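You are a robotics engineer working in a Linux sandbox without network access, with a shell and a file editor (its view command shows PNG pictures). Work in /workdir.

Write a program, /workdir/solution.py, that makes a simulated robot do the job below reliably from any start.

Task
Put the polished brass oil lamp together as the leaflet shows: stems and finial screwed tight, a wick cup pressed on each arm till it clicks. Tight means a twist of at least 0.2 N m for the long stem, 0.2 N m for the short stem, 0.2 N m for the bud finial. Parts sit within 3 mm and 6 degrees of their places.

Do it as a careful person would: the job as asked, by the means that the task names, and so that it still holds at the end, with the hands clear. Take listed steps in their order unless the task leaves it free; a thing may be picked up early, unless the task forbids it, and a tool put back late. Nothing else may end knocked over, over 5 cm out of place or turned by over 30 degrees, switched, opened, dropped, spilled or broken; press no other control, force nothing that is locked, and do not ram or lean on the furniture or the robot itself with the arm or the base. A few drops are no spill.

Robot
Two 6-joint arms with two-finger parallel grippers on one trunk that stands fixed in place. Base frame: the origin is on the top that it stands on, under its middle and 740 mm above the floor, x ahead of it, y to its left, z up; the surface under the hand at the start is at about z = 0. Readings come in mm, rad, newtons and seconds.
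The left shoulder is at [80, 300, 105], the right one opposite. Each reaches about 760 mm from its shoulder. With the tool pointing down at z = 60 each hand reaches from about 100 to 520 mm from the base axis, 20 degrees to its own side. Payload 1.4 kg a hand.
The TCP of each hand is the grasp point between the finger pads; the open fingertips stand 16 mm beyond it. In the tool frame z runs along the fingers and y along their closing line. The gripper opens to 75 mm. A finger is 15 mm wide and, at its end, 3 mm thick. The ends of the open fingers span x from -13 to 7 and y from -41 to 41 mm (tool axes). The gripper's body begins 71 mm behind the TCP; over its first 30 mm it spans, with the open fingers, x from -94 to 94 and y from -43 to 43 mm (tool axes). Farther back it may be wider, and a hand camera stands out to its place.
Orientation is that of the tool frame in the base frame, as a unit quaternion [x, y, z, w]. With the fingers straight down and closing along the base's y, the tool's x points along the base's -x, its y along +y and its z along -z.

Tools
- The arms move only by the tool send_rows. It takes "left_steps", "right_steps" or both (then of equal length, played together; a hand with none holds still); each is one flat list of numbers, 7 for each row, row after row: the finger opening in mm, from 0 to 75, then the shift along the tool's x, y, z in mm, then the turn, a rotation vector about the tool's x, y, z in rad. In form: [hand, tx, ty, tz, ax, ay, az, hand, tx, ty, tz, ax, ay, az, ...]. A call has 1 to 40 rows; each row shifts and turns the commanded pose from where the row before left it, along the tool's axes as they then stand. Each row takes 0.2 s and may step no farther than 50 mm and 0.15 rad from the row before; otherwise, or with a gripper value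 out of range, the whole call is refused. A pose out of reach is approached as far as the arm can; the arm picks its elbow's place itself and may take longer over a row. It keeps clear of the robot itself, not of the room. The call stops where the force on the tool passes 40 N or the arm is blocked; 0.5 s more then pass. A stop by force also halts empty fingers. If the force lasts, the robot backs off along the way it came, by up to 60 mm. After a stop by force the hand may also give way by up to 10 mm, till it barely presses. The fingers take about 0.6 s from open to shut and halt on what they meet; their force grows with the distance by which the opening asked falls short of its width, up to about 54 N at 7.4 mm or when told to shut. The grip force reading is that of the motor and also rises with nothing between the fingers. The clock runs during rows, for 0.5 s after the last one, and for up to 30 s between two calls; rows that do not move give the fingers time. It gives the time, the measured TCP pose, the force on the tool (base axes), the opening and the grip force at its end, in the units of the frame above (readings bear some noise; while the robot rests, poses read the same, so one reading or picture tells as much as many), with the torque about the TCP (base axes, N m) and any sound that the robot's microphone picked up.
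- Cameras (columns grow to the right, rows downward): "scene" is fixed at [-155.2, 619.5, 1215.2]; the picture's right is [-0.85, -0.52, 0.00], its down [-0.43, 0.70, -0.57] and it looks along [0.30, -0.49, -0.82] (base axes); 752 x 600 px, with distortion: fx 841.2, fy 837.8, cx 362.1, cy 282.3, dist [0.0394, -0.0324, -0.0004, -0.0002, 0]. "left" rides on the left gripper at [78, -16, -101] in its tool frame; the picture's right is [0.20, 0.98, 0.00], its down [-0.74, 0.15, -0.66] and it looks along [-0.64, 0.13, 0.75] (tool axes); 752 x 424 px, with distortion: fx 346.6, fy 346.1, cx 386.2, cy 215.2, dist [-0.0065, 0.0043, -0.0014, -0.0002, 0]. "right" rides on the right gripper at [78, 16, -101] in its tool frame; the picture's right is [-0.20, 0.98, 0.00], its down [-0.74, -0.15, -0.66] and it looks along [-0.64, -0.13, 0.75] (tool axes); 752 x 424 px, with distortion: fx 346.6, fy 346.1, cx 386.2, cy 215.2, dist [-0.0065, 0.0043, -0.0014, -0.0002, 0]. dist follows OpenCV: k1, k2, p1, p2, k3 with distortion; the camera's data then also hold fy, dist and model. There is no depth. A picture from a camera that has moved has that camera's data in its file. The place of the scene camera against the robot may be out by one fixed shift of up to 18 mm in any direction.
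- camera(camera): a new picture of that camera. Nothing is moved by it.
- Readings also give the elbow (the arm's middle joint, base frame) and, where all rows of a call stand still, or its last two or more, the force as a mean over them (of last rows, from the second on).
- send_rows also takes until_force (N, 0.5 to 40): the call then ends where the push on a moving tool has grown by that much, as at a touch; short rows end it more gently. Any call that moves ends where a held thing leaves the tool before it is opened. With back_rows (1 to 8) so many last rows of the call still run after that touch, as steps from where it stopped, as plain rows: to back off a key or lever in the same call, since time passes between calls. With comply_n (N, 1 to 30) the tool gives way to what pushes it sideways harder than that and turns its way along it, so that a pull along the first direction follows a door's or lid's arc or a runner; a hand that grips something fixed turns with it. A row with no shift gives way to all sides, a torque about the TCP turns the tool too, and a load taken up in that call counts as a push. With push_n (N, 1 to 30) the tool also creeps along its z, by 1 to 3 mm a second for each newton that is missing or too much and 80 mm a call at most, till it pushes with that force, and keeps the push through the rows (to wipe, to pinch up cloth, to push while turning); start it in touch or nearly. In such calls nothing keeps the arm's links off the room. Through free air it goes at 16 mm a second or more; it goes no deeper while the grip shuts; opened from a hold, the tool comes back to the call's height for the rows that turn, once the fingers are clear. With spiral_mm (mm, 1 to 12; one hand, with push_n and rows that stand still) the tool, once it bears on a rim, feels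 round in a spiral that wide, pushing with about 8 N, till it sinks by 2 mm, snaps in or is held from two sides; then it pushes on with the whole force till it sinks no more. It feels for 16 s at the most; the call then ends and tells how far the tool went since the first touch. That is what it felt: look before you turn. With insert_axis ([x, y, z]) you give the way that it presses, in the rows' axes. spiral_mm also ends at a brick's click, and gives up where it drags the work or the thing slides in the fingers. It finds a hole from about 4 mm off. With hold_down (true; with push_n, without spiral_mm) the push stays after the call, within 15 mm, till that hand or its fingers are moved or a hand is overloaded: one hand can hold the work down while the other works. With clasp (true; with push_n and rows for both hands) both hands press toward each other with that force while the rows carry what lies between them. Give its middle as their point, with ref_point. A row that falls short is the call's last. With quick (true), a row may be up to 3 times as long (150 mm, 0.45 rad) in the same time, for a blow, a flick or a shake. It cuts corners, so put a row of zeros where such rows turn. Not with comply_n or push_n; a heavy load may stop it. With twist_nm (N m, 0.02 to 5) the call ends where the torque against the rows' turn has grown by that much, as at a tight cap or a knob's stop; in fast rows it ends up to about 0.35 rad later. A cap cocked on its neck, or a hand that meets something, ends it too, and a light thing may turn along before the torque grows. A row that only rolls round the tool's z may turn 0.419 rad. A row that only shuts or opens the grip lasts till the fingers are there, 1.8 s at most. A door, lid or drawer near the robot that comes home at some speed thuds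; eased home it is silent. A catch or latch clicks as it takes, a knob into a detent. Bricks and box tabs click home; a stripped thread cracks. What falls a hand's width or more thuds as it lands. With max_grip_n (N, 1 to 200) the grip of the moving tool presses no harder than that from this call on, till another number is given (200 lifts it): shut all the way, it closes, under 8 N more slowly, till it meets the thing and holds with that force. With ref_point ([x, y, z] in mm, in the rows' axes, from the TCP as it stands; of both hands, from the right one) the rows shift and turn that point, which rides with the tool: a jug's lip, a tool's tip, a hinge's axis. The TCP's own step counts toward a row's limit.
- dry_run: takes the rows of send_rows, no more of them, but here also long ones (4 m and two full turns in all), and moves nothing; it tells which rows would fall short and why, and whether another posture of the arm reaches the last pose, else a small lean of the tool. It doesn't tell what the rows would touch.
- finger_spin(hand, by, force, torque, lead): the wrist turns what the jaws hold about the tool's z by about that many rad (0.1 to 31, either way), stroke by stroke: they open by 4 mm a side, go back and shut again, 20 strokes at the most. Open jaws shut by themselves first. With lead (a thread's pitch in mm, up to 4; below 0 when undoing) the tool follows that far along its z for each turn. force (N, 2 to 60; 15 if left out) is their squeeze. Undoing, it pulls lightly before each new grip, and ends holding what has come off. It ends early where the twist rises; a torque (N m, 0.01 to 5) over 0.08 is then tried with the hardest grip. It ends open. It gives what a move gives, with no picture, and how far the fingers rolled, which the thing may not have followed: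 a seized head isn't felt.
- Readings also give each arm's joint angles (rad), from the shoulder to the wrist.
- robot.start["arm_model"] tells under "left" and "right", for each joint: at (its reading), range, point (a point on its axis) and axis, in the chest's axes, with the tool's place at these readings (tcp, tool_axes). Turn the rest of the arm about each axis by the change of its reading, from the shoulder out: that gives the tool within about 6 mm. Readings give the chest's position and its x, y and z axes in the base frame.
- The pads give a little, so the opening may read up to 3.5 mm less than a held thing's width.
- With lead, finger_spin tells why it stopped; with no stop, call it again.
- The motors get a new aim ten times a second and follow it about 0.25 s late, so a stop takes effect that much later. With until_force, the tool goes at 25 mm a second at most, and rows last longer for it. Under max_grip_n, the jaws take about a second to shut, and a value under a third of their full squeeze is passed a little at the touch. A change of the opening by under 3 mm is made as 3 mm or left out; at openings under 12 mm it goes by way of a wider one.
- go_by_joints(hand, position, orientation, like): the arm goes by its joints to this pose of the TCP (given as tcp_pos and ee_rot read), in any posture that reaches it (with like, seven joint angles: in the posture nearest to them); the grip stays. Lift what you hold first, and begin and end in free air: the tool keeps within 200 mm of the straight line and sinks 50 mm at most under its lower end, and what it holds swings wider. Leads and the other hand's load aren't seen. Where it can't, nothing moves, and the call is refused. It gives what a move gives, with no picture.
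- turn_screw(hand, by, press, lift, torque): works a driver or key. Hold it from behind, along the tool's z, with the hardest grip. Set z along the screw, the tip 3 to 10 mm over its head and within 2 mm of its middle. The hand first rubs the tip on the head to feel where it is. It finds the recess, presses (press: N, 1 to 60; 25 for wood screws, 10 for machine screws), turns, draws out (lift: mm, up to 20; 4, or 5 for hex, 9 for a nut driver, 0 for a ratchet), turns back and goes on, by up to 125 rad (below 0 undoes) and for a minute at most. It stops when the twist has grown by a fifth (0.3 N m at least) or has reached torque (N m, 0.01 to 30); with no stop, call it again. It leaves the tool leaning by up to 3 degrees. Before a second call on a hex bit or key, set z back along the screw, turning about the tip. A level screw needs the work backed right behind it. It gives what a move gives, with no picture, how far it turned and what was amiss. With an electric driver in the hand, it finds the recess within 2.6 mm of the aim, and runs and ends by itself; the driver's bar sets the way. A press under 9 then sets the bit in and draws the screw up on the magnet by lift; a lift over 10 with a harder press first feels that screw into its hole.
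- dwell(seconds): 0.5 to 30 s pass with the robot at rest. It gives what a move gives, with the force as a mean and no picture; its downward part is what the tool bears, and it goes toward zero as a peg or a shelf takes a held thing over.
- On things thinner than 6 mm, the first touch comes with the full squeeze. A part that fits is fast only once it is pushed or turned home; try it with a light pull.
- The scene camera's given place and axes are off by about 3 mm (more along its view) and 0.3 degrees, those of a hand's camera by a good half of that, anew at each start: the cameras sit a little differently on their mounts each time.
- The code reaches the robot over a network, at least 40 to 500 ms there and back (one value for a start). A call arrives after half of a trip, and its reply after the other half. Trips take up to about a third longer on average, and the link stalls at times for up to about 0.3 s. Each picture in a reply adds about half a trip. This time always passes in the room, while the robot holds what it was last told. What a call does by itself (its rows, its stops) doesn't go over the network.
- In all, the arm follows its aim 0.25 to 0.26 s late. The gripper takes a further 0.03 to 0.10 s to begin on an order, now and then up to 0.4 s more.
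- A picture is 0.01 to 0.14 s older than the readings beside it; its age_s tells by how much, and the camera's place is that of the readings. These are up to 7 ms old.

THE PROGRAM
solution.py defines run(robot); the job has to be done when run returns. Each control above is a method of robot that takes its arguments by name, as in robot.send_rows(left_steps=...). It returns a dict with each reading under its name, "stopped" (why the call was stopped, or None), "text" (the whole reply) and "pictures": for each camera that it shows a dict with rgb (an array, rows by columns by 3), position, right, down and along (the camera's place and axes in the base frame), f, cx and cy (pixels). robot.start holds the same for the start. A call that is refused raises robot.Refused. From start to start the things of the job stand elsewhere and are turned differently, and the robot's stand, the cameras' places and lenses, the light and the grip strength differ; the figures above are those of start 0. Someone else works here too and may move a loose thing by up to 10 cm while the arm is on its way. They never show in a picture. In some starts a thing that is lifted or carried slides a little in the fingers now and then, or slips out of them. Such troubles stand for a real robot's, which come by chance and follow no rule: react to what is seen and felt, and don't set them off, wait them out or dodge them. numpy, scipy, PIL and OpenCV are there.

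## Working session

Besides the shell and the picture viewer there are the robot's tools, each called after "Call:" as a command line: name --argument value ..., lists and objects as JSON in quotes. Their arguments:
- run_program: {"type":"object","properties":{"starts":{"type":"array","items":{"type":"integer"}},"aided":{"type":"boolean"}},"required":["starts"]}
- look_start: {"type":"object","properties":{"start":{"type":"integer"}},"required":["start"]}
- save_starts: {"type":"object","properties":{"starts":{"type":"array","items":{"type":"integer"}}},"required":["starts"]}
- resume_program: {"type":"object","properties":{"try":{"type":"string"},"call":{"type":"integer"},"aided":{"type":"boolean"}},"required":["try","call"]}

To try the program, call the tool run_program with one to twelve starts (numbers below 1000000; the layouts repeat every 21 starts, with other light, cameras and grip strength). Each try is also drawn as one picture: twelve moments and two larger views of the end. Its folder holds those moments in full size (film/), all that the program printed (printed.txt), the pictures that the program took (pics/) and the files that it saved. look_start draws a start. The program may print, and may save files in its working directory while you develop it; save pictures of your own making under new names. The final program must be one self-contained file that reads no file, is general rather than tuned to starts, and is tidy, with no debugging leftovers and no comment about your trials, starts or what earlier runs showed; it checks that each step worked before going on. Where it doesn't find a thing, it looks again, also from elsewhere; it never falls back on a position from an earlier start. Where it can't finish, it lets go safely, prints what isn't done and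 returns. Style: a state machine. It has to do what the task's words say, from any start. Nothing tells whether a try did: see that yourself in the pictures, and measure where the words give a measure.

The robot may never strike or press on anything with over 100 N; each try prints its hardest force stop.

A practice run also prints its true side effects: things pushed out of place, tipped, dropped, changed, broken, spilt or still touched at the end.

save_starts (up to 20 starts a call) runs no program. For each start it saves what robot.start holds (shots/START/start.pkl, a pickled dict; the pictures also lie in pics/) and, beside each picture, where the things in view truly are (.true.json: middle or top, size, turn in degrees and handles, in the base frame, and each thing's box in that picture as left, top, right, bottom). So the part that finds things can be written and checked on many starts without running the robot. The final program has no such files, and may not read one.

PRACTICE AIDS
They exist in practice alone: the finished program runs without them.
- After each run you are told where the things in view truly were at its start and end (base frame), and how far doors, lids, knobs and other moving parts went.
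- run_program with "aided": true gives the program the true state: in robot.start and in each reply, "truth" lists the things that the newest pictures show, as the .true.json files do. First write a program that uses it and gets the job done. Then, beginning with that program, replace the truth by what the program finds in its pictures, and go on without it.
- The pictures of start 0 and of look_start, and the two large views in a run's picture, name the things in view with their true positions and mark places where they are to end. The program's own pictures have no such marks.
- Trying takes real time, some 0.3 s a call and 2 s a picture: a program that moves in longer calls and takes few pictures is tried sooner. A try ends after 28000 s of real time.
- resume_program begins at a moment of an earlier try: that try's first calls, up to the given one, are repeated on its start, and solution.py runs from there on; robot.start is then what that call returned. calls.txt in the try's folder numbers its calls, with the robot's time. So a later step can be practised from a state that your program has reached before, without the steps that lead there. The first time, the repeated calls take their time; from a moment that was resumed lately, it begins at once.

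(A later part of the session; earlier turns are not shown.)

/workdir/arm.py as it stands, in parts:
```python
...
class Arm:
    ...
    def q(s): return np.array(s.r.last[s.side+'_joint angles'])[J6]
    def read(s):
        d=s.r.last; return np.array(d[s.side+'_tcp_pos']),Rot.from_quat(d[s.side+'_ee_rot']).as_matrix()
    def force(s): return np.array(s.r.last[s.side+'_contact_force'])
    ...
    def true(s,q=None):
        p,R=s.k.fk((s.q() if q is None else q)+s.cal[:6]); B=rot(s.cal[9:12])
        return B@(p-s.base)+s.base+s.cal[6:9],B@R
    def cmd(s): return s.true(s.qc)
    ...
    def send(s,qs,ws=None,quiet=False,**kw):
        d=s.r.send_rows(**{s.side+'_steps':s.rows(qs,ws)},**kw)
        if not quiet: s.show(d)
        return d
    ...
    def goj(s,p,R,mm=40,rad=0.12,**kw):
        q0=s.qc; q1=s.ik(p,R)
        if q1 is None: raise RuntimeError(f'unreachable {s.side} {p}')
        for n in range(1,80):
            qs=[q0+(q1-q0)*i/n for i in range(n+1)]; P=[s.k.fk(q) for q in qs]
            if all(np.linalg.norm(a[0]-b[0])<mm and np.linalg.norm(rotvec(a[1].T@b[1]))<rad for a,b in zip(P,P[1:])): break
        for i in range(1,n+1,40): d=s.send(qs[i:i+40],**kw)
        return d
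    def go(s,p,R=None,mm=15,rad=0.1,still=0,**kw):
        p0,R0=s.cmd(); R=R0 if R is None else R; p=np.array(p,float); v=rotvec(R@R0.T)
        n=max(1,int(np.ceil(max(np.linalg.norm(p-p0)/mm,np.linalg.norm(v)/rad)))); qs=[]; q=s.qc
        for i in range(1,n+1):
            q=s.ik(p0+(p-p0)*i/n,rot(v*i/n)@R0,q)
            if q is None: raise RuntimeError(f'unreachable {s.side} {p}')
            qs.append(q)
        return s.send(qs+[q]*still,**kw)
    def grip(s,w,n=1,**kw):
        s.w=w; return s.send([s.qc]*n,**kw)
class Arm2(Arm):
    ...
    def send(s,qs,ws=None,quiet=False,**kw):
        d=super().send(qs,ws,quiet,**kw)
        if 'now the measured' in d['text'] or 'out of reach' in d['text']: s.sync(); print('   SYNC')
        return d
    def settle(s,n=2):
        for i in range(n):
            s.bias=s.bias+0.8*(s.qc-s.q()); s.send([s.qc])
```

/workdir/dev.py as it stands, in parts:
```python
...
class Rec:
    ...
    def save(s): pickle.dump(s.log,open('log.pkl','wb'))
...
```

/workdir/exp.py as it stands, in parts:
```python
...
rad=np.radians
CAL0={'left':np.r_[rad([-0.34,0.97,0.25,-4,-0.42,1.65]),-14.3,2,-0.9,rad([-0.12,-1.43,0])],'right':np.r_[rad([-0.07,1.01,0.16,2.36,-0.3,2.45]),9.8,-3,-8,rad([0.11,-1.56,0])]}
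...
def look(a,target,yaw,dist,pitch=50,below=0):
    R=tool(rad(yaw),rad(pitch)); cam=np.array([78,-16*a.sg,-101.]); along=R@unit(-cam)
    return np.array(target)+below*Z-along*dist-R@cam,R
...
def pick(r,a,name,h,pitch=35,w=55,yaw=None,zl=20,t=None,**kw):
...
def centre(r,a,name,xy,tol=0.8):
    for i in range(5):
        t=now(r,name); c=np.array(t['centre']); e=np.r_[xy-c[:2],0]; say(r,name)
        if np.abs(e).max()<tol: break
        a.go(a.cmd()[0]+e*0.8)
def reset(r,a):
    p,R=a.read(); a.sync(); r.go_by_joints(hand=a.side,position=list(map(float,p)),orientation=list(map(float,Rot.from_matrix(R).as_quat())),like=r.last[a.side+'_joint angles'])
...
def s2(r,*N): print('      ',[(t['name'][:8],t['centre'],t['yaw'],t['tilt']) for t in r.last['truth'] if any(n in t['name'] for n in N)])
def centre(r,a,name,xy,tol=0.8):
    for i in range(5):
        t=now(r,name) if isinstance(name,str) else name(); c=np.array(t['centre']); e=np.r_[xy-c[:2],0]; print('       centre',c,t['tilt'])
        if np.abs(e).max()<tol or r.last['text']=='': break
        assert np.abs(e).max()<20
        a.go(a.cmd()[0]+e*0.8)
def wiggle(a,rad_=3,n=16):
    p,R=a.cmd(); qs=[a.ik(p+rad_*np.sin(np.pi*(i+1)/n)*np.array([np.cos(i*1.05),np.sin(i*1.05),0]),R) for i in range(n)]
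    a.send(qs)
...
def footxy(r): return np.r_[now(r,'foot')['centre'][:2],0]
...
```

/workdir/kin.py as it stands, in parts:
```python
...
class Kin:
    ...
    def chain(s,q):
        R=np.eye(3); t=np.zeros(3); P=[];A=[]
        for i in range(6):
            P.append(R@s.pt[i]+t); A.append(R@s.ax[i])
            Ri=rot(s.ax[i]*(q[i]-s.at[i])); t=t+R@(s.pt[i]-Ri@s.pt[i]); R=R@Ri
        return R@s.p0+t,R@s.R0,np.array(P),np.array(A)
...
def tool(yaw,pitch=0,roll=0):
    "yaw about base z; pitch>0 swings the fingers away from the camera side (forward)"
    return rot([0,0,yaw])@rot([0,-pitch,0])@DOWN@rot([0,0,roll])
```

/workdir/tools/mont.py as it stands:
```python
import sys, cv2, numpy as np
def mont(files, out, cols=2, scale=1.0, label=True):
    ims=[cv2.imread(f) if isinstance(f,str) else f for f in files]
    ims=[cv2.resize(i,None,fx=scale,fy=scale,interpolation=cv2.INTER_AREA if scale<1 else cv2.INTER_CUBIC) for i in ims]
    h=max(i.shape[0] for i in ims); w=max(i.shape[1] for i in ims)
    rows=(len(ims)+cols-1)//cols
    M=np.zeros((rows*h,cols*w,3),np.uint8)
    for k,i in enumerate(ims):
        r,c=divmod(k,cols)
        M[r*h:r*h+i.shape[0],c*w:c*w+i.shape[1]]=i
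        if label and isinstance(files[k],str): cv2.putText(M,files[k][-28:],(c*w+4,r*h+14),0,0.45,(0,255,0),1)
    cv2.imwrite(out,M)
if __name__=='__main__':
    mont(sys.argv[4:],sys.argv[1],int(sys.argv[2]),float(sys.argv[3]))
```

Call:
resume_program --try "016_start0" --call 200 --aided true

```text
start 0: the program crashed; ended at 363 s after 6 calls; force stops 1, the hardest at 42 N; side effects: lp arms is still touched; picture: runs/017_start0/film.png
truly, at the start (base frame, mm): lamp foot middle [322.0, 39.0, 46.0], turned -5.0 degrees; wide drip dish middle [280.0, 282.0, 10.0], turned -4.0 degrees; large bead middle [391.0, 246.0, 14.0], turned 72.0 degrees; five-armed ring middle [468.0, -250.0, 12.0], turned -15.0 degrees; small bead middle [521.0, 40.0, 10.0], turned 86.0 degrees; small star dish middle [494.0, 138.0, 11.0], turned 105.0 degrees; long stem middle [86.0, 106.0, 14.0], turned -46.0 degrees; short stem middle [291.0, -87.0, 13.0], turned -163.0 degrees; bud finial middle [456.0, -431.0, 13.0], turned -61.0 degrees; wick cup middle [321.0, -250.0, 11.0], turned 125.0 degrees; wick cup middle [146.0, -51.0, 11.0], turned 23.0 degrees; wick cup middle [225.0, -223.0, 11.0], turned -63.0 degrees; wick cup middle [366.0, -472.0, 11.0], turned 112.0 degrees; wick cup middle [299.0, -389.0, 11.0], turned 164.0 degrees; leaflet middle [689.0, -51.0, 133.0], turned -88.0 degrees
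truly, at the end (base frame, mm): lamp foot middle [361.0, -53.0, 46.0], turned -47.0 degrees; wide drip dish middle [362.0, -53.0, 44.0], turned -86.0 degrees; large bead middle [361.0, -53.0, 68.0], turned -7.0 degrees; five-armed ring middle [364.0, -59.0, 144.0], turned 24.0 degrees; small bead middle [362.0, -53.0, 166.0], turned 109.0 degrees; small star dish middle [494.0, 138.0, 11.0], turned 105.0 degrees; long stem middle [361.0, -53.0, 133.0], turned 93.0 degrees; short stem middle [273.0, -222.0, 13.0], turned 68.0 degrees; bud finial middle [456.0, -431.0, 13.0], turned -61.0 degrees; wick cup middle [321.0, -250.0, 11.0], turned 125.0 degrees; wick cup middle [146.0, -51.0, 11.0], turned 23.0 degrees; wick cup middle [225.0, -223.0, 11.0], turned -63.0 degrees; wick cup middle [366.0, -472.0, 11.0], turned 112.0 degrees; wick cup middle [299.0, -389.0, 11.0], turned 164.0 degrees; leaflet middle [689.0, -51.0, 133.0], turned -88.0 degrees
5 l 361.1 at [347.1  14.6 145.4] err [ 28.8  93.3 127.4] [ 10.4 -12.6  11.2] F [-1.9, 2.7, -0.4] [0.09, 0.0, 0.06] w 49.8 0.1 stops so far: 1, the hardest at 42 N stopped in row 4 (left hand): the force on the tool passed its limit at 42 N (the readings are from after the stop); the commanded pose is now the measured one
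   SYNC
6 l 362.7 at [348.5   6.5 140.1] err [ 1.4 -8.1 -5.2] [-2.2  0.6 -0.9] F [-0.1, 0.2, 1.4] [0.03, 0.03, -0.02] w 0.0 41.2 stops so far: 1, the hardest at 42 N
Traceback (most recent call last):
  File "solution.py", line 9, in run
    screwon(r,L,R,'short',185,-5,10,-100,True)
    ~~~~~~~^^^^^^^^^^^^^^^^^^^^^^^^^^^^^^^^^^^
  File "/workdir/exp.py", line 65, in screwon
    a.goj(p+50*Z,R,quiet=True); a.go(p); a.grip(0); a.go(p+50*Z); a.settle(1); s2(r,name); r.camera(camera=a.side)
                                                    ~~~~^^^^^^^^
  File "/workdir/arm.py", line 54, in go
    if q is None: raise RuntimeError(f'unreachable {s.side} {p}')
                  ^^^^^^^^^^^^^^^^^^^^^^^^^^^^^^^^^^^^^^^^^^^^^^^
RuntimeError: unreachable left [318.25 -78.67  68.  ]
```

```bash
cd /workdir && cut -c1-420 runs/017_start0/printed.txt | head -42; tail -1 runs/017_start0/calls.txt
```

```text
5 l 361.1 at [347.1  14.6 145.4] err [ 28.8  93.3 127.4] [ 10.4 -12.6  11.2] F [-1.9, 2.7, -0.4] [0.09, 0.0, 0.06] w 49.8 0.1 stops so far: 1, the hardest at 42 N stopped in row 4 (left hand): the force on the tool passed its limit at 42 N (the readings are from after the stop); the commanded pose is now the measured one
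   SYNC
6 l 362.7 at [348.5   6.5 140.1] err [ 1.4 -8.1 -5.2] [-2.2  0.6 -0.9] F [-0.1, 0.2, 1.4] [0.03, 0.03, -0.02] w 0.0 41.2 stops so far: 1, the hardest at 42 N
Traceback (most recent call last):
  File "solution.py", line 9, in run
    screwon(r,L,R,'short',185,-5,10,-100,True)
    ~~~~~~~^^^^^^^^^^^^^^^^^^^^^^^^^^^^^^^^^^^
  File "/workdir/exp.py", line 65, in screwon
    a.goj(p+50*Z,R,quiet=True); a.go(p); a.grip(0); a.go(p+50*Z); a.settle(1); s2(r,name); r.camera(camera=a.side)
                                                    ~~~~^^^^^^^^
  File "/workdir/arm.py", line 54, in go
    if q is None: raise RuntimeError(f'unreachable {s.side} {p}')
                  ^^^^^^^^^^^^^^^^^^^^^^^^^^^^^^^^^^^^^^^^^^^^^^^
RuntimeError: unreachable left [318.25 -78.67  68.  ]
206 362.7 s send_rows
```

```bash
cd /workdir; cat > solution.py <<'E'
import sys,os
sys.path.insert(0,'/workdir')
from exp import *
def run(robot):
    r=Rec(robot)
    try:
        A={s:Arm2(r,s,CAL0[s]) for s in CAL0}; o,a=A['left'],A['right']
        a.w=50; o.w=50; reset(r,a); reset(r,o); F=footxy(r)
        cup=lambda: min((t for t in r.last['truth'] if 'cup' in t['name']),key=lambda t:np.linalg.norm(t['centre']-a.true()[0]))
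        def sc(): t=cup(); print('      cup',t['centre'],t['tilt'],t['foot_top_z'],end=''); s2(r,'foot','ring')
        pick(r,a,'cup',20,pitch=35,w=60,t=dict(centre=[321,-250,11],tilt=0)); sc()
        S=F+68*np.array([np.cos(rad(-143)),np.sin(rad(-143)),0])
        o.goj(*look(o,S+150*Z,-60,260,pitch=45,below=20),quiet=True)
        a.goj(S+200*Z,tool(rad(37),rad(35))); a.settle(1); a.go(S+178*Z); a.settle(1); centre(r,a,cup,S[:2])
        r.camera(camera='left'); r.camera(camera='right')
        for i in range(5): a.go(a.cmd()[0]-4*Z,mm=2); sc()
        r.camera(camera='left'); r.camera(camera='right')
        wiggle(a,5,24); sc()
        r.camera(camera='left'); r.camera(camera='right')
        for f in (8,15,25):
            a.send([a.qc]*10,push_n=f,insert_axis=list(map(float,a.cmd()[1].T@-Z))); sc()
        r.camera(camera='left'); r.camera(camera='right')
    finally:
        r.save()
E
python tools/mock.py 16 48 2>&1 | tail -8
```

```text
mock ok
```

Call:
resume_program --try "016_start0" --call 200 --aided true

```text
start 0: the program ran to its end; ended at 405 s after 38 calls; force stops 0; side effects: lp cup0 is still touched; picture: runs/018_start0/film.png
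truly, at the start (base frame, mm): lamp foot middle [322.0, 39.0, 46.0], turned -5.0 degrees; wide drip dish middle [280.0, 282.0, 10.0], turned -4.0 degrees; large bead middle [391.0, 246.0, 14.0], turned 72.0 degrees; five-armed ring middle [468.0, -250.0, 12.0], turned -15.0 degrees; small bead middle [521.0, 40.0, 10.0], turned 86.0 degrees; small star dish middle [494.0, 138.0, 11.0], turned 105.0 degrees; long stem middle [86.0, 106.0, 14.0], turned -46.0 degrees; short stem middle [291.0, -87.0, 13.0], turned -163.0 degrees; bud finial middle [456.0, -431.0, 13.0], turned -61.0 degrees; wick cup middle [321.0, -250.0, 11.0], turned 125.0 degrees; wick cup middle [146.0, -51.0, 11.0], turned 23.0 degrees; wick cup middle [225.0, -223.0, 11.0], turned -63.0 degrees; wick cup middle [366.0, -472.0, 11.0], turned 112.0 degrees; wick cup middle [299.0, -389.0, 11.0], turned 164.0 degrees; leaflet middle [689.0, -51.0, 133.0], turned -88.0 degrees
truly, at the end (base frame, mm): lamp foot middle [323.0, 42.0, 46.0], turned -9.0 degrees; wide drip dish middle [323.0, 42.0, 44.0], turned -48.0 degrees; large bead middle [323.0, 42.0, 68.0], turned 31.0 degrees; five-armed ring middle [325.0, 36.0, 144.0], turned 17.0 degrees; small bead middle [323.0, 42.0, 167.0], turned 63.0 degrees; small star dish middle [494.0, 138.0, 11.0], turned 105.0 degrees; long stem middle [323.0, 42.0, 133.0], turned 130.0 degrees; short stem middle [291.0, -87.0, 13.0], turned -163.0 degrees; bud finial middle [456.0, -431.0, 13.0], turned -61.0 degrees; wick cup middle [267.0, 3.0, 154.0], turned 152.0 degrees; wick cup middle [146.0, -51.0, 11.0], turned 23.0 degrees; wick cup middle [225.0, -223.0, 11.0], turned -63.0 degrees; wick cup middle [366.0, -472.0, 11.0], turned 112.0 degrees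; wick cup middle [299.0, -389.0, 11.0], turned 164.0 degrees; leaflet middle [689.0, -51.0, 133.0], turned -88.0 degrees
79.1] err [-0.6  2.8  1.1] [ 0.2 -0.1 -0.4] F [0.6, 0.1, 0.4] [0.0, 0.0, -0.01] w 35.3 54.0
24 r 381.6 at [267.6  -0.8 174.3] err [-0.6  1.   0.3] [-0.1  0.  -0.6] F [0.9, 1.2, 0.4] [-0.04, 0.01, -0.03] w 35.3 53.4
      cup [268.0, 0.0, 165.0] 1 [153.0, 176.0]       [('lamp foo', [323.0, 42.0, 46.0], -9.0, 0), ('five-arm', [325.0, 36.0, 144.0], 19.0, 0)]
25 r 383.0 at [268.   -0.3 172.3] err [-0.3  1.5  2.3] [ 0.3 -0.2 -0.6] F [0.2, 0.9, 1.3] [-0.04, 0.03, -0.02] w 35.3 53.4
      cup [268.0, 1.0, 163.0] 1 [151.0, 174.0]       [('lamp foo', [323.0, 42.0, 46.0], -9.0, 0), ('five-arm', [325.0, 36.0, 144.0], 19.0, 0)]
26 r 384.3 at [268.9   0.4 169. ] err [0.7 2.3 3. ] [ 0.5 -0.2 -0.6] F [0.4, 0.8, -0.4] [-0.02, -0.02, -0.06] w 35.3 53.6
      cup [269.0, 1.0, 159.0] 1 [148.0, 170.0]       [('lamp foo', [323.0, 42.0, 46.0], -9.0, 0), ('five-arm', [325.0, 36.0, 144.0], 19.0, 0)]
27 r 385.7 at [268.5   1.1 167.1] err [0.3 3.  5.1] [ 0.7 -0.3 -0.5] F [0.7, 1.0, 2.2] [-0.04, 0.01, 0.0] w 35.3 54.0
      cup [269.0, 2.0, 158.0] 1 [146.0, 169.0]       [('lamp foo', [323.0, 42.0, 46.0], -9.0, 0), ('five-arm', [325.0, 36.0, 144.0], 19.0, 1)]
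28 r 387.0 at [268.8   0.1 166. ] err [0.6 2.  8. ] [ 1.1 -0.6 -0.6] F [-1.2, -1.1, 1.4] [-0.02, 0.01, -0.08] w 35.3 54.2
      cup [269.0, 1.0, 156.0] 1 [144.0, 167.0]       [('lamp foo', [323.0, 42.0, 46.0], -9.0, 0), ('five-arm', [325.0, 36.0, 144.0], 19.0, 3)]
31 r 393.8 at [268.2   0.2 165. ] err [-0.1  2.   7. ] [ 1.  -0.3 -0.4] F [0.1, -0.4, 1.5] [0.02, 0.04, -0.03] w 35.3 53.9
      cup [269.0, 1.0, 156.0] 1 [144.0, 167.0]       [('lamp foo', [323.0, 42.0, 46.0], -9.0, 0), ('five-arm', [325.0, 36.0, 145.0], 19.0, 3)]
34 r 397.9 at [267.4   0.2 163.7] err [-0.8  2.   5.7] [ 2.  -1.  -0.2] F [-2.3, -0.7, 6.9] [-0.09, 0.05, -0.01] w 35.3 54.2
      cup [268.0, 1.0, 155.0] 2 [143.0, 167.0]       [('lamp foo', [323.0, 42.0, 46.0], -9.0, 0), ('five-arm', [325.0, 36.0, 145.0], 19.0, 3)]
35 r 400.7 at [267.4   0.5 163.4] err [-0.9  2.3  5.4] [ 3.6 -2.2  0.1] F [-5.5, -5.5, 13.6] [-0.23, 0.06, -0.06] w 35.3 53.9
      cup [268.0, 2.0, 155.0] 3 [143.0, 167.0]       [('lamp foo', [323.0, 42.0, 46.0], -9.0, 0), ('five-arm', [325.0, 36.0, 145.0], 18.0, 3)]
36 r 403.7 at [266.9   2.5 156.8] err [-1.4  4.4 -1.2] [ 5.3 -3.8  0.6] F [-10.7, -8.8, 21.3] [-0.32, 0.05, -0.13] w 35.3 53.3 heard: snap
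      cup [267.0, 3.0, 154.0] 2 [142.0, 166.0]       [('lamp foo', [323.0, 42.0, 46.0], -9.0, 0), ('five-arm', [325.0, 36.0, 144.0], 17.0, 3)]
```

```bash
cd /workdir && cut -c1-420 runs/018_start0/printed.txt | head -30; tail -1 runs/018_start0/calls.txt;  python tools/mont.py my/m1.jpg 2 1 $(ls runs/018_start0/pics/*.png | tail -8 | sed -n '1,2p;5,8p')
```

```text
==== pick cup
3 r 353.4 at [ 321.9 -250.8  201.3] err [ 0.9 -0.8  1.3] [ 0.2  0.1 -0.2] F [1.0, 0.0, 0.2] [0.05, 0.04, -0.02] w 59.5 0.1
4 r 355.2 at [ 319.6 -250.4   71.2] err [-1.4 -0.4  1.2] [0.1 0.1 0.2] F [-2.0, -0.8, -2.1] [0.05, 0.01, 0.0] w 59.5 0.0
5 r 356.9 at [ 321.6 -250.5   21.5] err [ 0.6 -0.5  1.5] [ 0.  -0.   0.3] F [-0.7, 0.3, 1.2] [-0.03, 0.04, -0.02] w 59.5 0.1
6 r 358.7 at [ 321.  -250.6   20.9] err [-0.  -0.6  0.9] [-0.   0.1  0.3] F [-0.4, 0.4, 1.5] [-0.02, 0.04, 0.01] w 35.3 54.2
    TRUE wick cup [321.0, -250.0, 11.0] yaw 125.0 tilt 1 {'foot_top_z': [0.0, 22.0]}
    TRUE wick cup [146.0, -51.0, 11.0] yaw 23.0 tilt 0 {'foot_top_z': [0.0, 22.0]}
    TRUE wick cup [225.0, -223.0, 11.0] yaw -63.0 tilt 0 {'foot_top_z': [0.0, 22.0]}
    TRUE wick cup [299.0, -389.0, 11.0] yaw 164.0 tilt 0 {'foot_top_z': [0.0, 22.0]}
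7 r 360.4 at [ 319.2 -251.3   68. ] err [-1.8 -1.3 -2. ] [-0.1  0.8  0.1] F [-0.8, -0.3, -1.9] [0.0, 0.0, -0.01] w 35.3 54.2
8 r 361.6 at [ 319.5 -250.2   68.6] err [-1.5 -0.2 -1.4] [-0.3  0.5 -0.1] F [1.0, -0.2, -1.0] [0.02, -0.04, 0.04] w 35.3 53.5
9 r 362.6 at [ 321.2 -249.5   71.5] err [0.2 0.5 1.5] [ 0.  -0.4 -0. ] F [0.4, 0.1, -0.3] [0.01, 0.0, -0.01] w 35.3 53.8
    TRUE wick cup [322.0, -250.0, 61.0] yaw 125.0 tilt 1 {'foot_top_z': [50.0, 73.0]}
    TRUE wick cup [146.0, -51.0, 11.0] yaw 23.0 tilt 0 {'foot_top_z': [0.0, 22.0]}
    TRUE wick cup [225.0, -223.0, 11.0] yaw -63.0 tilt 0 {'foot_top_z': [0.0, 22.0]}
    TRUE wick cup [299.0, -389.0, 11.0] yaw 164.0 tilt 0 {'foot_top_z': [0.0, 22.0]}
bias [  1.87  -6.93   0.51 -12.32  -0.17   3.44]
11 r 364.9 at [ 323.2 -248.8  199.4] err [ 2.2  1.2 -0.6] [ 0.3 -0.1 -0. ] F [-2.2, -0.2, -3.3] [0.0, -0.07, -0.04] w 35.3 54.2
      cup [325.0, -247.0, 190.0] 5 [177.0, 204.0]       [('lamp foo', [323.0, 42.0, 46.0], -9.0, 0), ('five-arm', [325.0, 36.0, 144.0], 19.0, 0)]
13 r 370.0 at [268.    0.6 201.1] err [-0.7 -0.4  1.1] [0.7 0.1 0.3] F [0.6, 2.7, 0.9] [-0.02, 0.05, 0.08] w 35.3 54.0
14 r 371.2 at [269.1   0.2 200.4] err [ 0.4 -0.9  0.4] [ 0.2 -0.3  0. ] F [-1.1, -1.1, -0.9] [-0.01, 0.0, 0.02] w 35.3 54.2
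15 r 372.5 at [269.5   1.4 176.3] err [ 0.8  0.4 -1.7] [-0.3 -0.1  0. ] F [0.6, 2.0, 1.5] [0.0, 0.03, 0.05] w 35.3 54.0
16 r 373.6 at [269.6   1.6 176.6] err [ 0.9  0.5 -1.4] [-0.2 -0.1  0. ] F [0.5, 0.7, -1.3] [0.04, -0.02, 0.02] w 35.3 53.1
       centre [271.   1. 167.] 1
17 r 374.7 at [267.7   2.3 177.2] err [ 0.8  1.2 -0.8] [-0.2 -0.2 -0.1] F [0.1, -0.8, -0.9] [0.02, 0.0, 0.04] w 35.3 54.2
       centre [269.   2. 168.] 1
18 r 375.8 at [267.9   1.2 178.7] err [1.3 0.8 0.7] [ 0.1 -0.1 -0.4] F [1.4, 2.2, 1.6] [-0.05, -0.02, 0.04] w 35.3 53.8
       centre [268.   2. 169.] 1
19 r 376.9 at [266.9   1.9 178.7] err [-0.3  2.3  0.7] [ 0.2 -0.1 -0.4] F [0.2, 0.4, -0.7] [-0.01, -0.02, -0.02] w 35.3 53.7
       centre [268.   2. 169.] 1
238 404.7 s camera
```

View /workdir/my/m1.jpg

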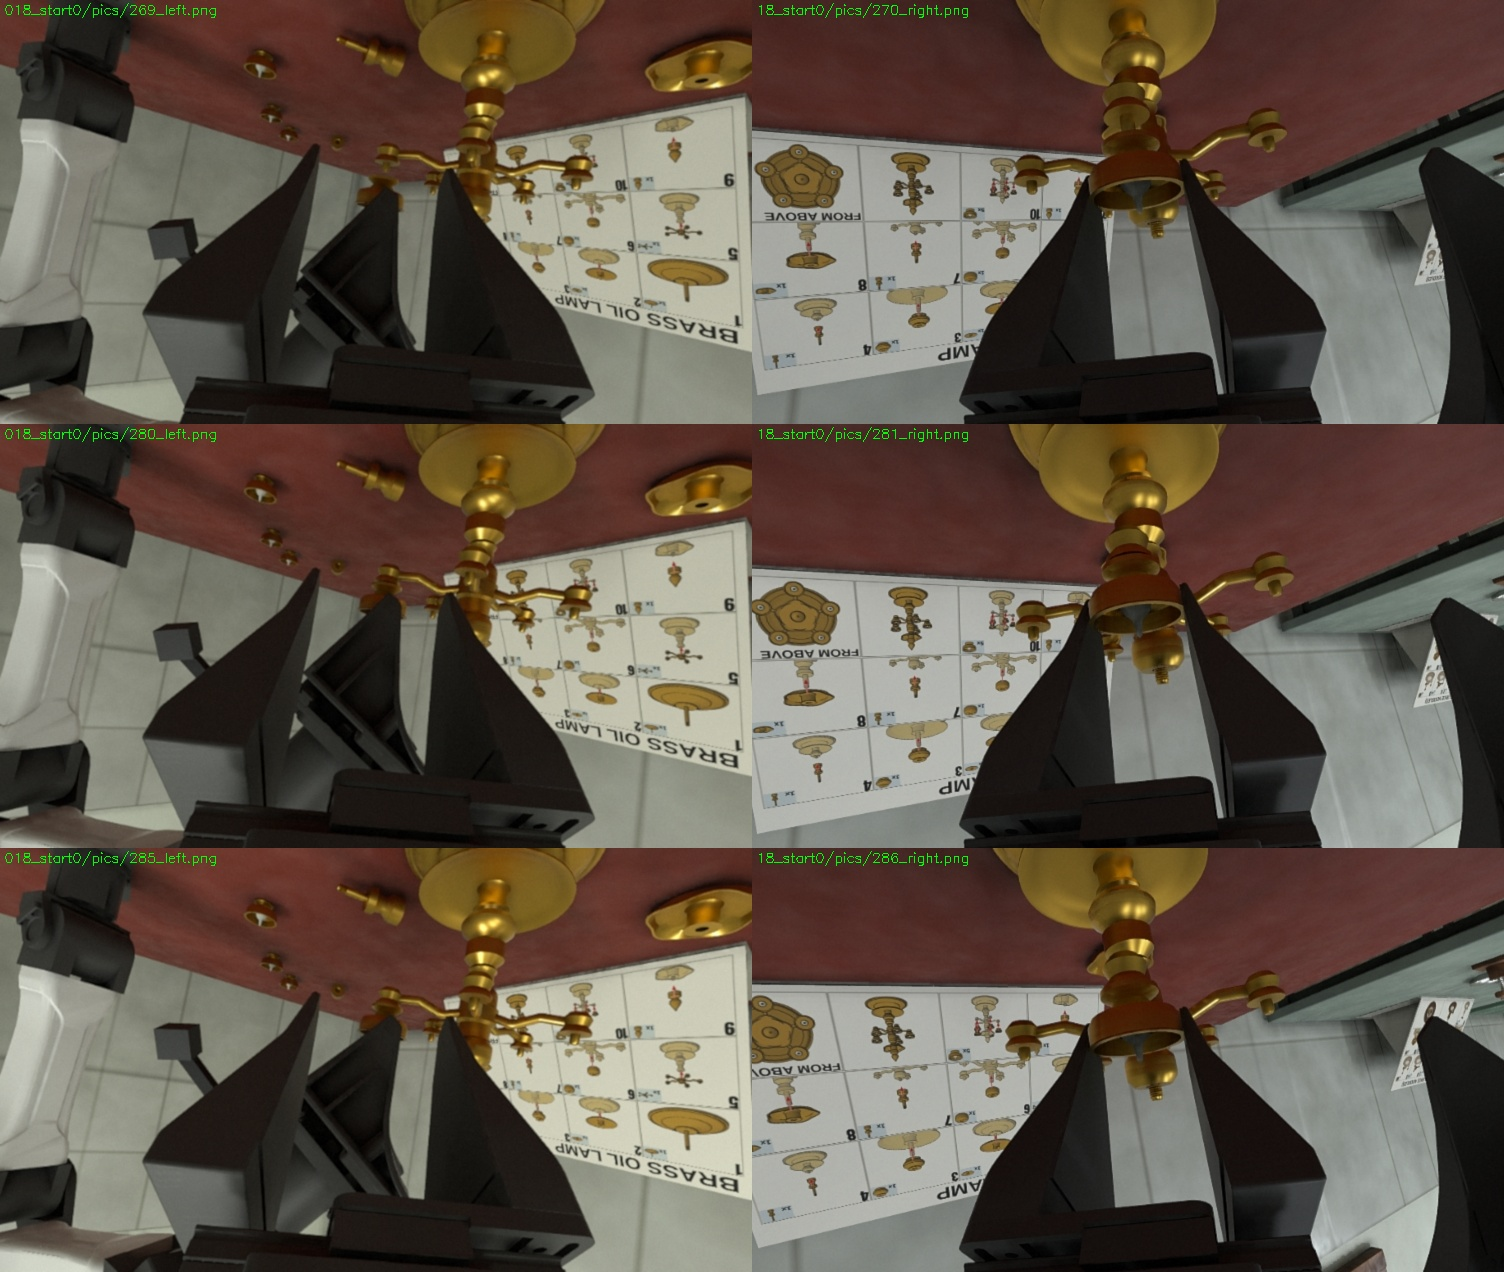

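```bash
cd /workdir; cat > solution.py <<'E'
import sys,os
sys.path.insert(0,'/workdir')
from exp import *
def run(robot):
    r=Rec(robot)
    try:
        A={s:Arm2(r,s,CAL0[s]) for s in CAL0}; o,a=A['left'],A['right']
        a.w=0; o.w=50; reset(r,a); F=footxy(r)
        cup=lambda: min((t for t in r.last['truth'] if 'cup' in t['name']),key=lambda t:np.linalg.norm(t['centre']-a.true()[0]))
        def sc(): t=cup(); print('      cup',t['centre'],t['tilt'],t['foot_top_z'],end=''); s2(r,'foot','ring')
        a.grip(52); sc(); S=np.r_[cup()['centre'][:2],0]; R=tool(rad(37),rad(25))
        a.go(S+185*Z-16*R[:,2],R); a.grip(16); a.settle(1); sc()
        r.camera(camera='left'); r.camera(camera='right')
        for i in range(5): a.go(a.cmd()[0]-7*Z,mm=3)
        r.camera(camera='left'); r.camera(camera='right')
        a.qc=a.q(); p,R,P,Ax=a.k.chain(a.qc); J=np.r_[np.cross(Ax,p-P).T/1000,Ax.T]; K=np.array([80,80,80,10,10,10.])
        print(a.qc)
        for f in (5,10,15,20,25,30):
            b=J[:3].T@(-f*Z)/K; q0=a.qc.copy(); b0=a.bias; a.bias=b
            d=a.send([q0+(b0-b)*(1-i/3) for i in (1,2,3)]); sc()
            tau=J.T@np.r_[a.force(),d['right_wrist_torque']]; print('    tau',tau,'dq',1000*(a.q()-q0-b),'k',tau/(a.q()-q0-b))
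        print(d['text'],d.keys())
        r.camera(camera='left'); r.camera(camera='right')
    finally:
        r.save()
E
python tools/mock.py 18 31 2>&1 | tail -3
```

```text
mock ok
```

Call:
resume_program --try "018_start0" --call 231 --aided true

```text
start 0: the program ran to its end; ended at 421 s after 22 calls; force stops 0; side effects: lp cup0 is still touched; picture: runs/019_start0/film.png
truly, at the start (base frame, mm): lamp foot middle [322.0, 39.0, 46.0], turned -5.0 degrees; wide drip dish middle [280.0, 282.0, 10.0], turned -4.0 degrees; large bead middle [391.0, 246.0, 14.0], turned 72.0 degrees; five-armed ring middle [468.0, -250.0, 12.0], turned -15.0 degrees; small bead middle [521.0, 40.0, 10.0], turned 86.0 degrees; small star dish middle [494.0, 138.0, 11.0], turned 105.0 degrees; long stem middle [86.0, 106.0, 14.0], turned -46.0 degrees; short stem middle [291.0, -87.0, 13.0], turned -163.0 degrees; bud finial middle [456.0, -431.0, 13.0], turned -61.0 degrees; wick cup middle [321.0, -250.0, 11.0], turned 125.0 degrees; wick cup middle [146.0, -51.0, 11.0], turned 23.0 degrees; wick cup middle [225.0, -223.0, 11.0], turned -63.0 degrees; wick cup middle [366.0, -472.0, 11.0], turned 112.0 degrees; wick cup middle [299.0, -389.0, 11.0], turned 164.0 degrees; leaflet middle [689.0, -51.0, 133.0], turned -88.0 degrees
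truly, at the end (base frame, mm): lamp foot middle [323.0, 42.0, 46.0], turned -9.0 degrees; wide drip dish middle [323.0, 42.0, 44.0], turned -48.0 degrees; large bead middle [323.0, 42.0, 68.0], turned 31.0 degrees; five-armed ring middle [325.0, 36.0, 144.0], turned 19.0 degrees; small bead middle [323.0, 42.0, 167.0], turned 65.0 degrees; small star dish middle [494.0, 138.0, 11.0], turned 105.0 degrees; long stem middle [323.0, 42.0, 133.0], turned 130.0 degrees; short stem middle [291.0, -87.0, 13.0], turned -163.0 degrees; bud finial middle [456.0, -431.0, 13.0], turned -61.0 degrees; wick cup middle [268.0, 0.0, 154.0], turned 151.0 degrees; wick cup middle [146.0, -51.0, 11.0], turned 23.0 degrees; wick cup middle [225.0, -223.0, 11.0], turned -63.0 degrees; wick cup middle [366.0, -472.0, 11.0], turned 112.0 degrees; wick cup middle [299.0, -389.0, 11.0], turned 164.0 degrees; leaflet middle [689.0, -51.0, 133.0], turned -88.0 degrees
4   -1.06   -1.17]
18 r 416.4 at [257.9  -5.6 173.9] err [-5.6 -2.5 -4.1] [-0.7  1.   0.2] F [-0.2, -0.7, 17.7] [0.05, 0.07, 0.11] w 16.3 0.0
      cup [268.0, 0.0, 154.0] 9 [140.0, 169.0]       [('lamp foo', [323.0, 42.0, 46.0], -9.0, 0), ('five-arm', [325.0, 36.0, 145.0], 19.0, 3)]
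    tau [ 0.03 -6.21 -5.58 -1.19  0.07 -0.06] dq [   6.    -89.74  -66.54 -141.69   10.73    7.  ] k [ 4.84 69.15 83.9   8.37  6.18 -8.02]
19 r 417.8 at [258.2  -6.9 167.7] err [ -5.2  -3.8 -10.3] [-1.9  1.9  0.2] F [-0.8, 0.2, 21.8] [0.07, 0.01, 0.01] w 16.3 0.1
      cup [268.0, 0.0, 154.0] 9 [140.0, 169.0]       [('lamp foo', [323.0, 42.0, 46.0], -9.0, 0), ('five-arm', [325.0, 36.0, 144.0], 19.0, 3)]
    tau [ 0.3  -7.64 -7.03 -1.65  0.02  0.07] dq [   2.    -94.42  -86.68 -170.61   11.17    4.5 ] k [147.63  80.9   81.13   9.66   1.69  15.71]
20 r 419.4 at [258.   -7.1 167.6] err [ -5.5  -3.9 -10.4] [-1.8  2.1  0.2] F [-1.1, -0.2, 24.7] [0.15, 0.03, -0.03] w 16.3 0.0
      cup [268.0, 0.0, 154.0] 9 [140.0, 169.0]       [('lamp foo', [323.0, 42.0, 46.0], -9.0, 0), ('five-arm', [325.0, 36.0, 144.0], 19.0, 3)]
    tau [ 0.27 -8.74 -7.93 -1.81  0.01  0.14] dq [   0.   -118.11 -103.81 -210.53   10.6     5.  ] k [  inf 74.04 76.43  8.6   0.59 27.73]
t: 419.4
left_tcp_pos: [198.2, 115.3, 179.6]
left_ee_rot: [0.474, 0.807, -0.183, 0.302]
left_contact_force: [0.8, -0.4, 1.0]
left_wrist_torque: [-0.01, 0.01, -0.05]
left_gripper_width: 49.8
left_gripper_force: 0.2
left_joint angles: [0.85, -0.627, 0.0, 2.15, 0.909, 1.422, -0.157]
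left_elbow: [-29.0, 401.1, 318.9]
right_tcp_pos: [257.4, 2.4, 178.4]
right_ee_rot: [-0.325, 0.918, 0.086, 0.209]
right_contact_force: [-1.1, -0.2, 24.7]
right_wrist_torque: [0.15, 0.03, -0.03]
right_gripper_width: 16.3
right_gripper_force: 0.0
right_joint angles: [1.012, 0.106, 0.0, 1.518, 1.075, 1.693, 0.304]
right_elbow: [85.8, -259.0, 368.0]
right joints allow a turn about the tool's z of: [1.745, -0.873]
chest position: [-0.0, -0.0, 105.0]
chest axes: [[1.0, 0.0, 0.0002], [0.0, 1.0, 0.0], [-0.0002, 0.0, 1.0]] dict_keys(['stopped', 'text', 't', 'left_tcp_pos', 'left_ee_rot', 'left_contact_force', 'left_wrist_torque', 'left_gripper_width', 'left_gripper_force', 'left_joint angles', 'left_elbow', 'right_tcp_pos', 'right_ee_rot', 'right_contact_force', 'right_wrist_torque', 'right_gripper_width', 'right_gripper_force', 'right_joint angles', 'right_elbow', "right joints allow a turn about the tool's z of", 'chest position', 'chest axes', 'truth', 'pictures'])
```

```bash
cd /workdir && cut -c1-320 runs/019_start0/printed.txt | head -32; tail -1 runs/019_start0/calls.txt;  python tools/mont.py my/m1.jpg 2 1 $(ls runs/019_start0/pics/*.png | tail -4)
```

```text
2 r 396.5 at [268.5   0.3 165.9] err [0.3 0.2 0.9] [ 0.2 -0.1 -0. ] F [-0.5, 1.0, 0.2] [0.03, -0.01, -0.03] w 52.2 0.1
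      cup [269.0, 2.0, 158.0] 0 [147.0, 169.0]       [('lamp foo', [323.0, 42.0, 46.0], -9.0, 0), ('five-arm', [325.0, 37.0, 144.0], 19.0, 0)]
3 r 398.1 at [264.   -1.3 199.4] err [ 0.4  0.8 -0.1] [ 0.3 -0.2 -0.2] F [0.3, -0.9, -1.5] [0.03, 0.0, 0.0] w 52.2 0.1
4 r 399.5 at [263.8  -1.8 200. ] err [0.2 0.3 0.5] [ 0.  -0.1 -0.1] F [0.0, 0.7, 0.1] [0.03, 0.0, 0.01] w 16.3 0.1
5 r 400.6 at [263.8  -1.8 200. ] err [0.2 0.3 0.5] [ 0.  -0.1 -0.1] F [-0.5, 0.3, 0.0] [-0.03, -0.01, -0.03] w 16.3 0.1
      cup [269.0, 2.0, 158.0] 0 [147.0, 169.0]       [('lamp foo', [323.0, 42.0, 46.0], -9.0, 0), ('five-arm', [325.0, 37.0, 144.0], 19.0, 0)]
8 r 403.2 at [263.5  -2.7 190.9] err [-0.1 -0.6 -1.6] [-0.4  0.1 -0.1] F [-1.8, -0.8, -0.8] [0.0, -0.03, -0.06] w 16.3 0.1
9 r 404.7 at [263.6  -2.8 183.4] err [ 0.  -0.7 -2.1] [-0.4  0.1 -0.1] F [0.2, 2.4, 0.3] [0.0, 0.02, -0.02] w 16.3 0.0
10 r 406.1 at [263.7  -2.8 179.1] err [ 0.1 -0.7  0.6] [-0.3  0.1 -0.1] F [1.7, 1.7, 2.5] [-0.02, -0.03, -0.01] w 16.3 0.3
11 r 407.7 at [263.1  -2.7 177.8] err [-0.5 -0.6  6.3] [ 0.7 -0.6 -0.1] F [0.0, 0.7, 4.0] [-0.05, 0.01, -0.01] w 16.3 0.0
12 r 409.2 at [263.5  -3.1 178. ] err [-0.1 -1.  13.5] [ 1.6 -1.1 -0.1] F [-1.3, 0.1, 6.9] [-0.09, 0.01, -0.04] w 16.3 0.3
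[1.01 0.09 1.5  1.06 1.71 0.3 ]
15 r 411.8 at [262.8  -3.  177.9] err [-0.7  0.1 -0.1] [-0.1 -0.   0.2] F [-0.1, -0.2, 4.9] [0.01, 0.0, -0.01] w 16.3 0.0
      cup [268.0, 1.0, 155.0] 3 [143.0, 168.0]       [('lamp foo', [323.0, 42.0, 46.0], -9.0, 0), ('five-arm', [325.0, 36.0, 145.0], 19.0, 3)]
    tau [-0.02 -1.73 -1.55 -0.33  0.05  0.01] dq [  2.   -21.68 -20.14 -36.92   4.43  -1.5 ] k [-10.01  79.66  76.85   8.9   10.84  -8.83]
16 r 413.3 at [262.2  -3.8 176.8] err [-1.3 -0.6 -1.2] [-0.1  0.4 -0. ] F [1.5, 1.3, 10.7] [-0.03, 0.03, 0.06] w 16.3 0.2
      cup [268.0, 0.0, 155.0] 4 [142.0, 167.0]       [('lamp foo', [323.0, 42.0, 46.0], -9.0, 0), ('five-arm', [325.0, 36.0, 145.0], 19.0, 3)]
solution.py:21: RuntimeWarning: divide by zero encountered in divide
  tau=J.T@np.r_[a.force(),d['right_wrist_torque']]; print('    tau',tau,'dq',1000*(a.q()-q0-b),'k',tau/(a.q()-q0-b))
    tau [-0.13 -3.51 -3.74 -1.21  0.15 -0.04] dq [  0.   -43.37 -37.27 -72.84   4.87   3.  ] k [  -inf  80.93 100.45  16.62  30.07 -13.42]
17 r 414.8 at [260.2  -6.2 174.2] err [-3.3 -3.1 -3.8] [-0.8  1.1  0. ] F [-1.4, -0.8, 13.8] [0.0, -0.01, 0.03] w 16.3 0.0
      cup [268.0, 0.0, 154.0] 8 [140.0, 169.0]       [('lamp foo', [323.0, 42.0, 46.0], -9.0, 0), ('five-arm', [325.0, 36.0, 145.0], 19.0, 3)]
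    tau [ 0.3  -4.91 -4.2  -0.72 -0.   -0.  ] dq [ -1.   -63.05 -53.41 -99.77   4.3    3.5 ] k [-295.69   77.93   78.61    7.24   -1.06   -1.17]
18 r 416.4 at [257.9  -5.6 173.9] err [-5.6 -2.5 -4.1] [-0.7  1.   0.2] F [-0.2, -0.7, 17.7] [0.05, 0.07, 0.11] w 16.3 0.0
      cup [268.0, 0.0, 154.0] 9 [140.0, 169.0]       [('lamp foo', [323.0, 42.0, 46.0], -9.0, 0), ('five-arm', [325.0, 36.0, 145.0], 19.0, 3)]
    tau [ 0.03 -6.21 -5.58 -1.19  0.07 -0.06] dq [   6.    -89.74  -66.54 -141.69   10.73    7.  ] k [ 4.84 69.15 83.9   8.37  6.18 -8.02]
19 r 417.8 at [258.2  -6.9 167.7] err [ -5.2  -3.8 -10.3] [-1.9  1.9  0.2] F [-0.8, 0.2, 21.8] [0.07, 0.01, 0.01] w 16.3 0.1
      cup [268.0, 0.0, 154.0] 9 [140.0, 169.0]       [('lamp foo', [323.0, 42.0, 46.0], -9.0, 0), ('five-arm', [325.0, 36.0, 144.0], 19.0, 3)]
    tau [ 0.3  -7.64 -7.03 -1.65  0.02  0.07] dq [   2.    -94.42  -86.68 -170.61   11.17    4.5 ] k [147.63  80.9   81.13   9.66   1.69  15.71]
20 r 419.4 at [258.   -7.1 167.6] err [ -5.5  -3.9 -10.4] [-1.8  2.1  0.2] F [-1.1, -0.2, 24.7] [0.15, 0.03, -0.03] w 16.3 0.0
      cup [268.0, 0.0, 154.0] 9 [140.0, 169.0]       [('lamp foo', [323.0, 42.0, 46.0], -9.0, 0), ('five-arm', [325.0, 36.0, 144.0], 19.0, 3)]
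    tau [ 0.27 -8.74 -7.93 -1.81  0.01  0.14] dq [   0.   -118.11 -103.81 -210.53   10.6     5.  ] k [  inf 74.04 76.43  8.6   0.59 27.73]
253 420.3 s camera
```

View /workdir/my/m1.jpg

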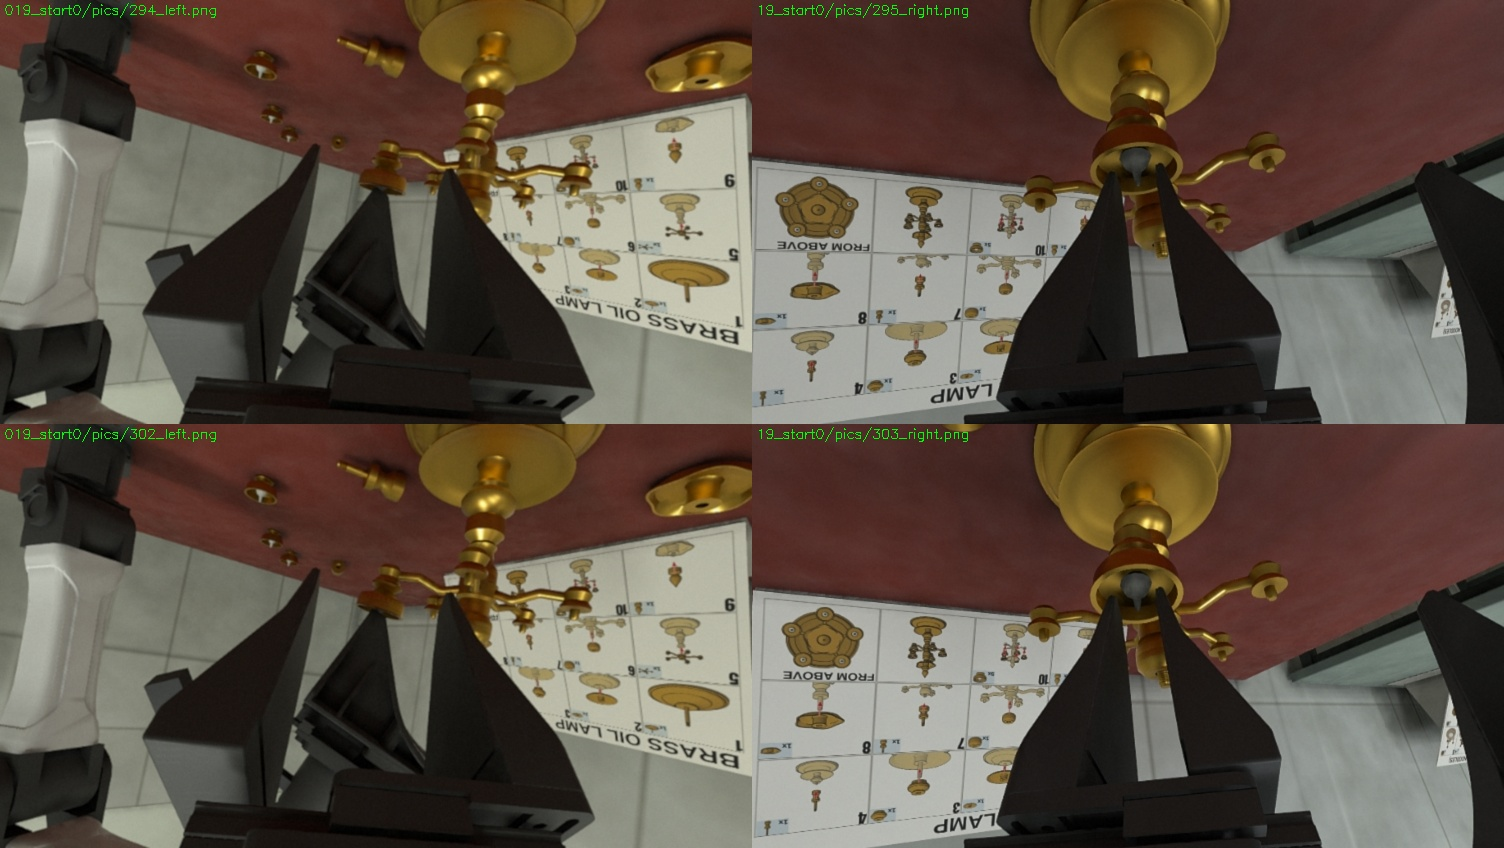

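```bash
cd /workdir; python - <<'E'
s=open('solution.py').read()
s=s.replace("a.go(S+185*Z-16*R[:,2],R); a.grip(16)","a.go(S+180*Z-R@[6,0,16]+np.array([.8,.6,0])*1,R); a.grip(14)").replace("for i in range(5): a.go(a.cmd()[0]-7*Z,mm=3)","a.go(a.cmd()[0]-18*Z,mm=3)").replace("(-f*Z)/K","(-f*(Z-0.1*np.array([.8,.6,0])))/K").replace("print(d['text'],d.keys())","a.bias*=0; a.go(a.cmd()[0]+20*Z,mm=3) if 0 else None").replace("tau=J.T","#").replace("r.camera(camera='left'); r.camera(camera='right')","pass")
open('solution.py','w').write(s)
E
```

```text
(no output)
```

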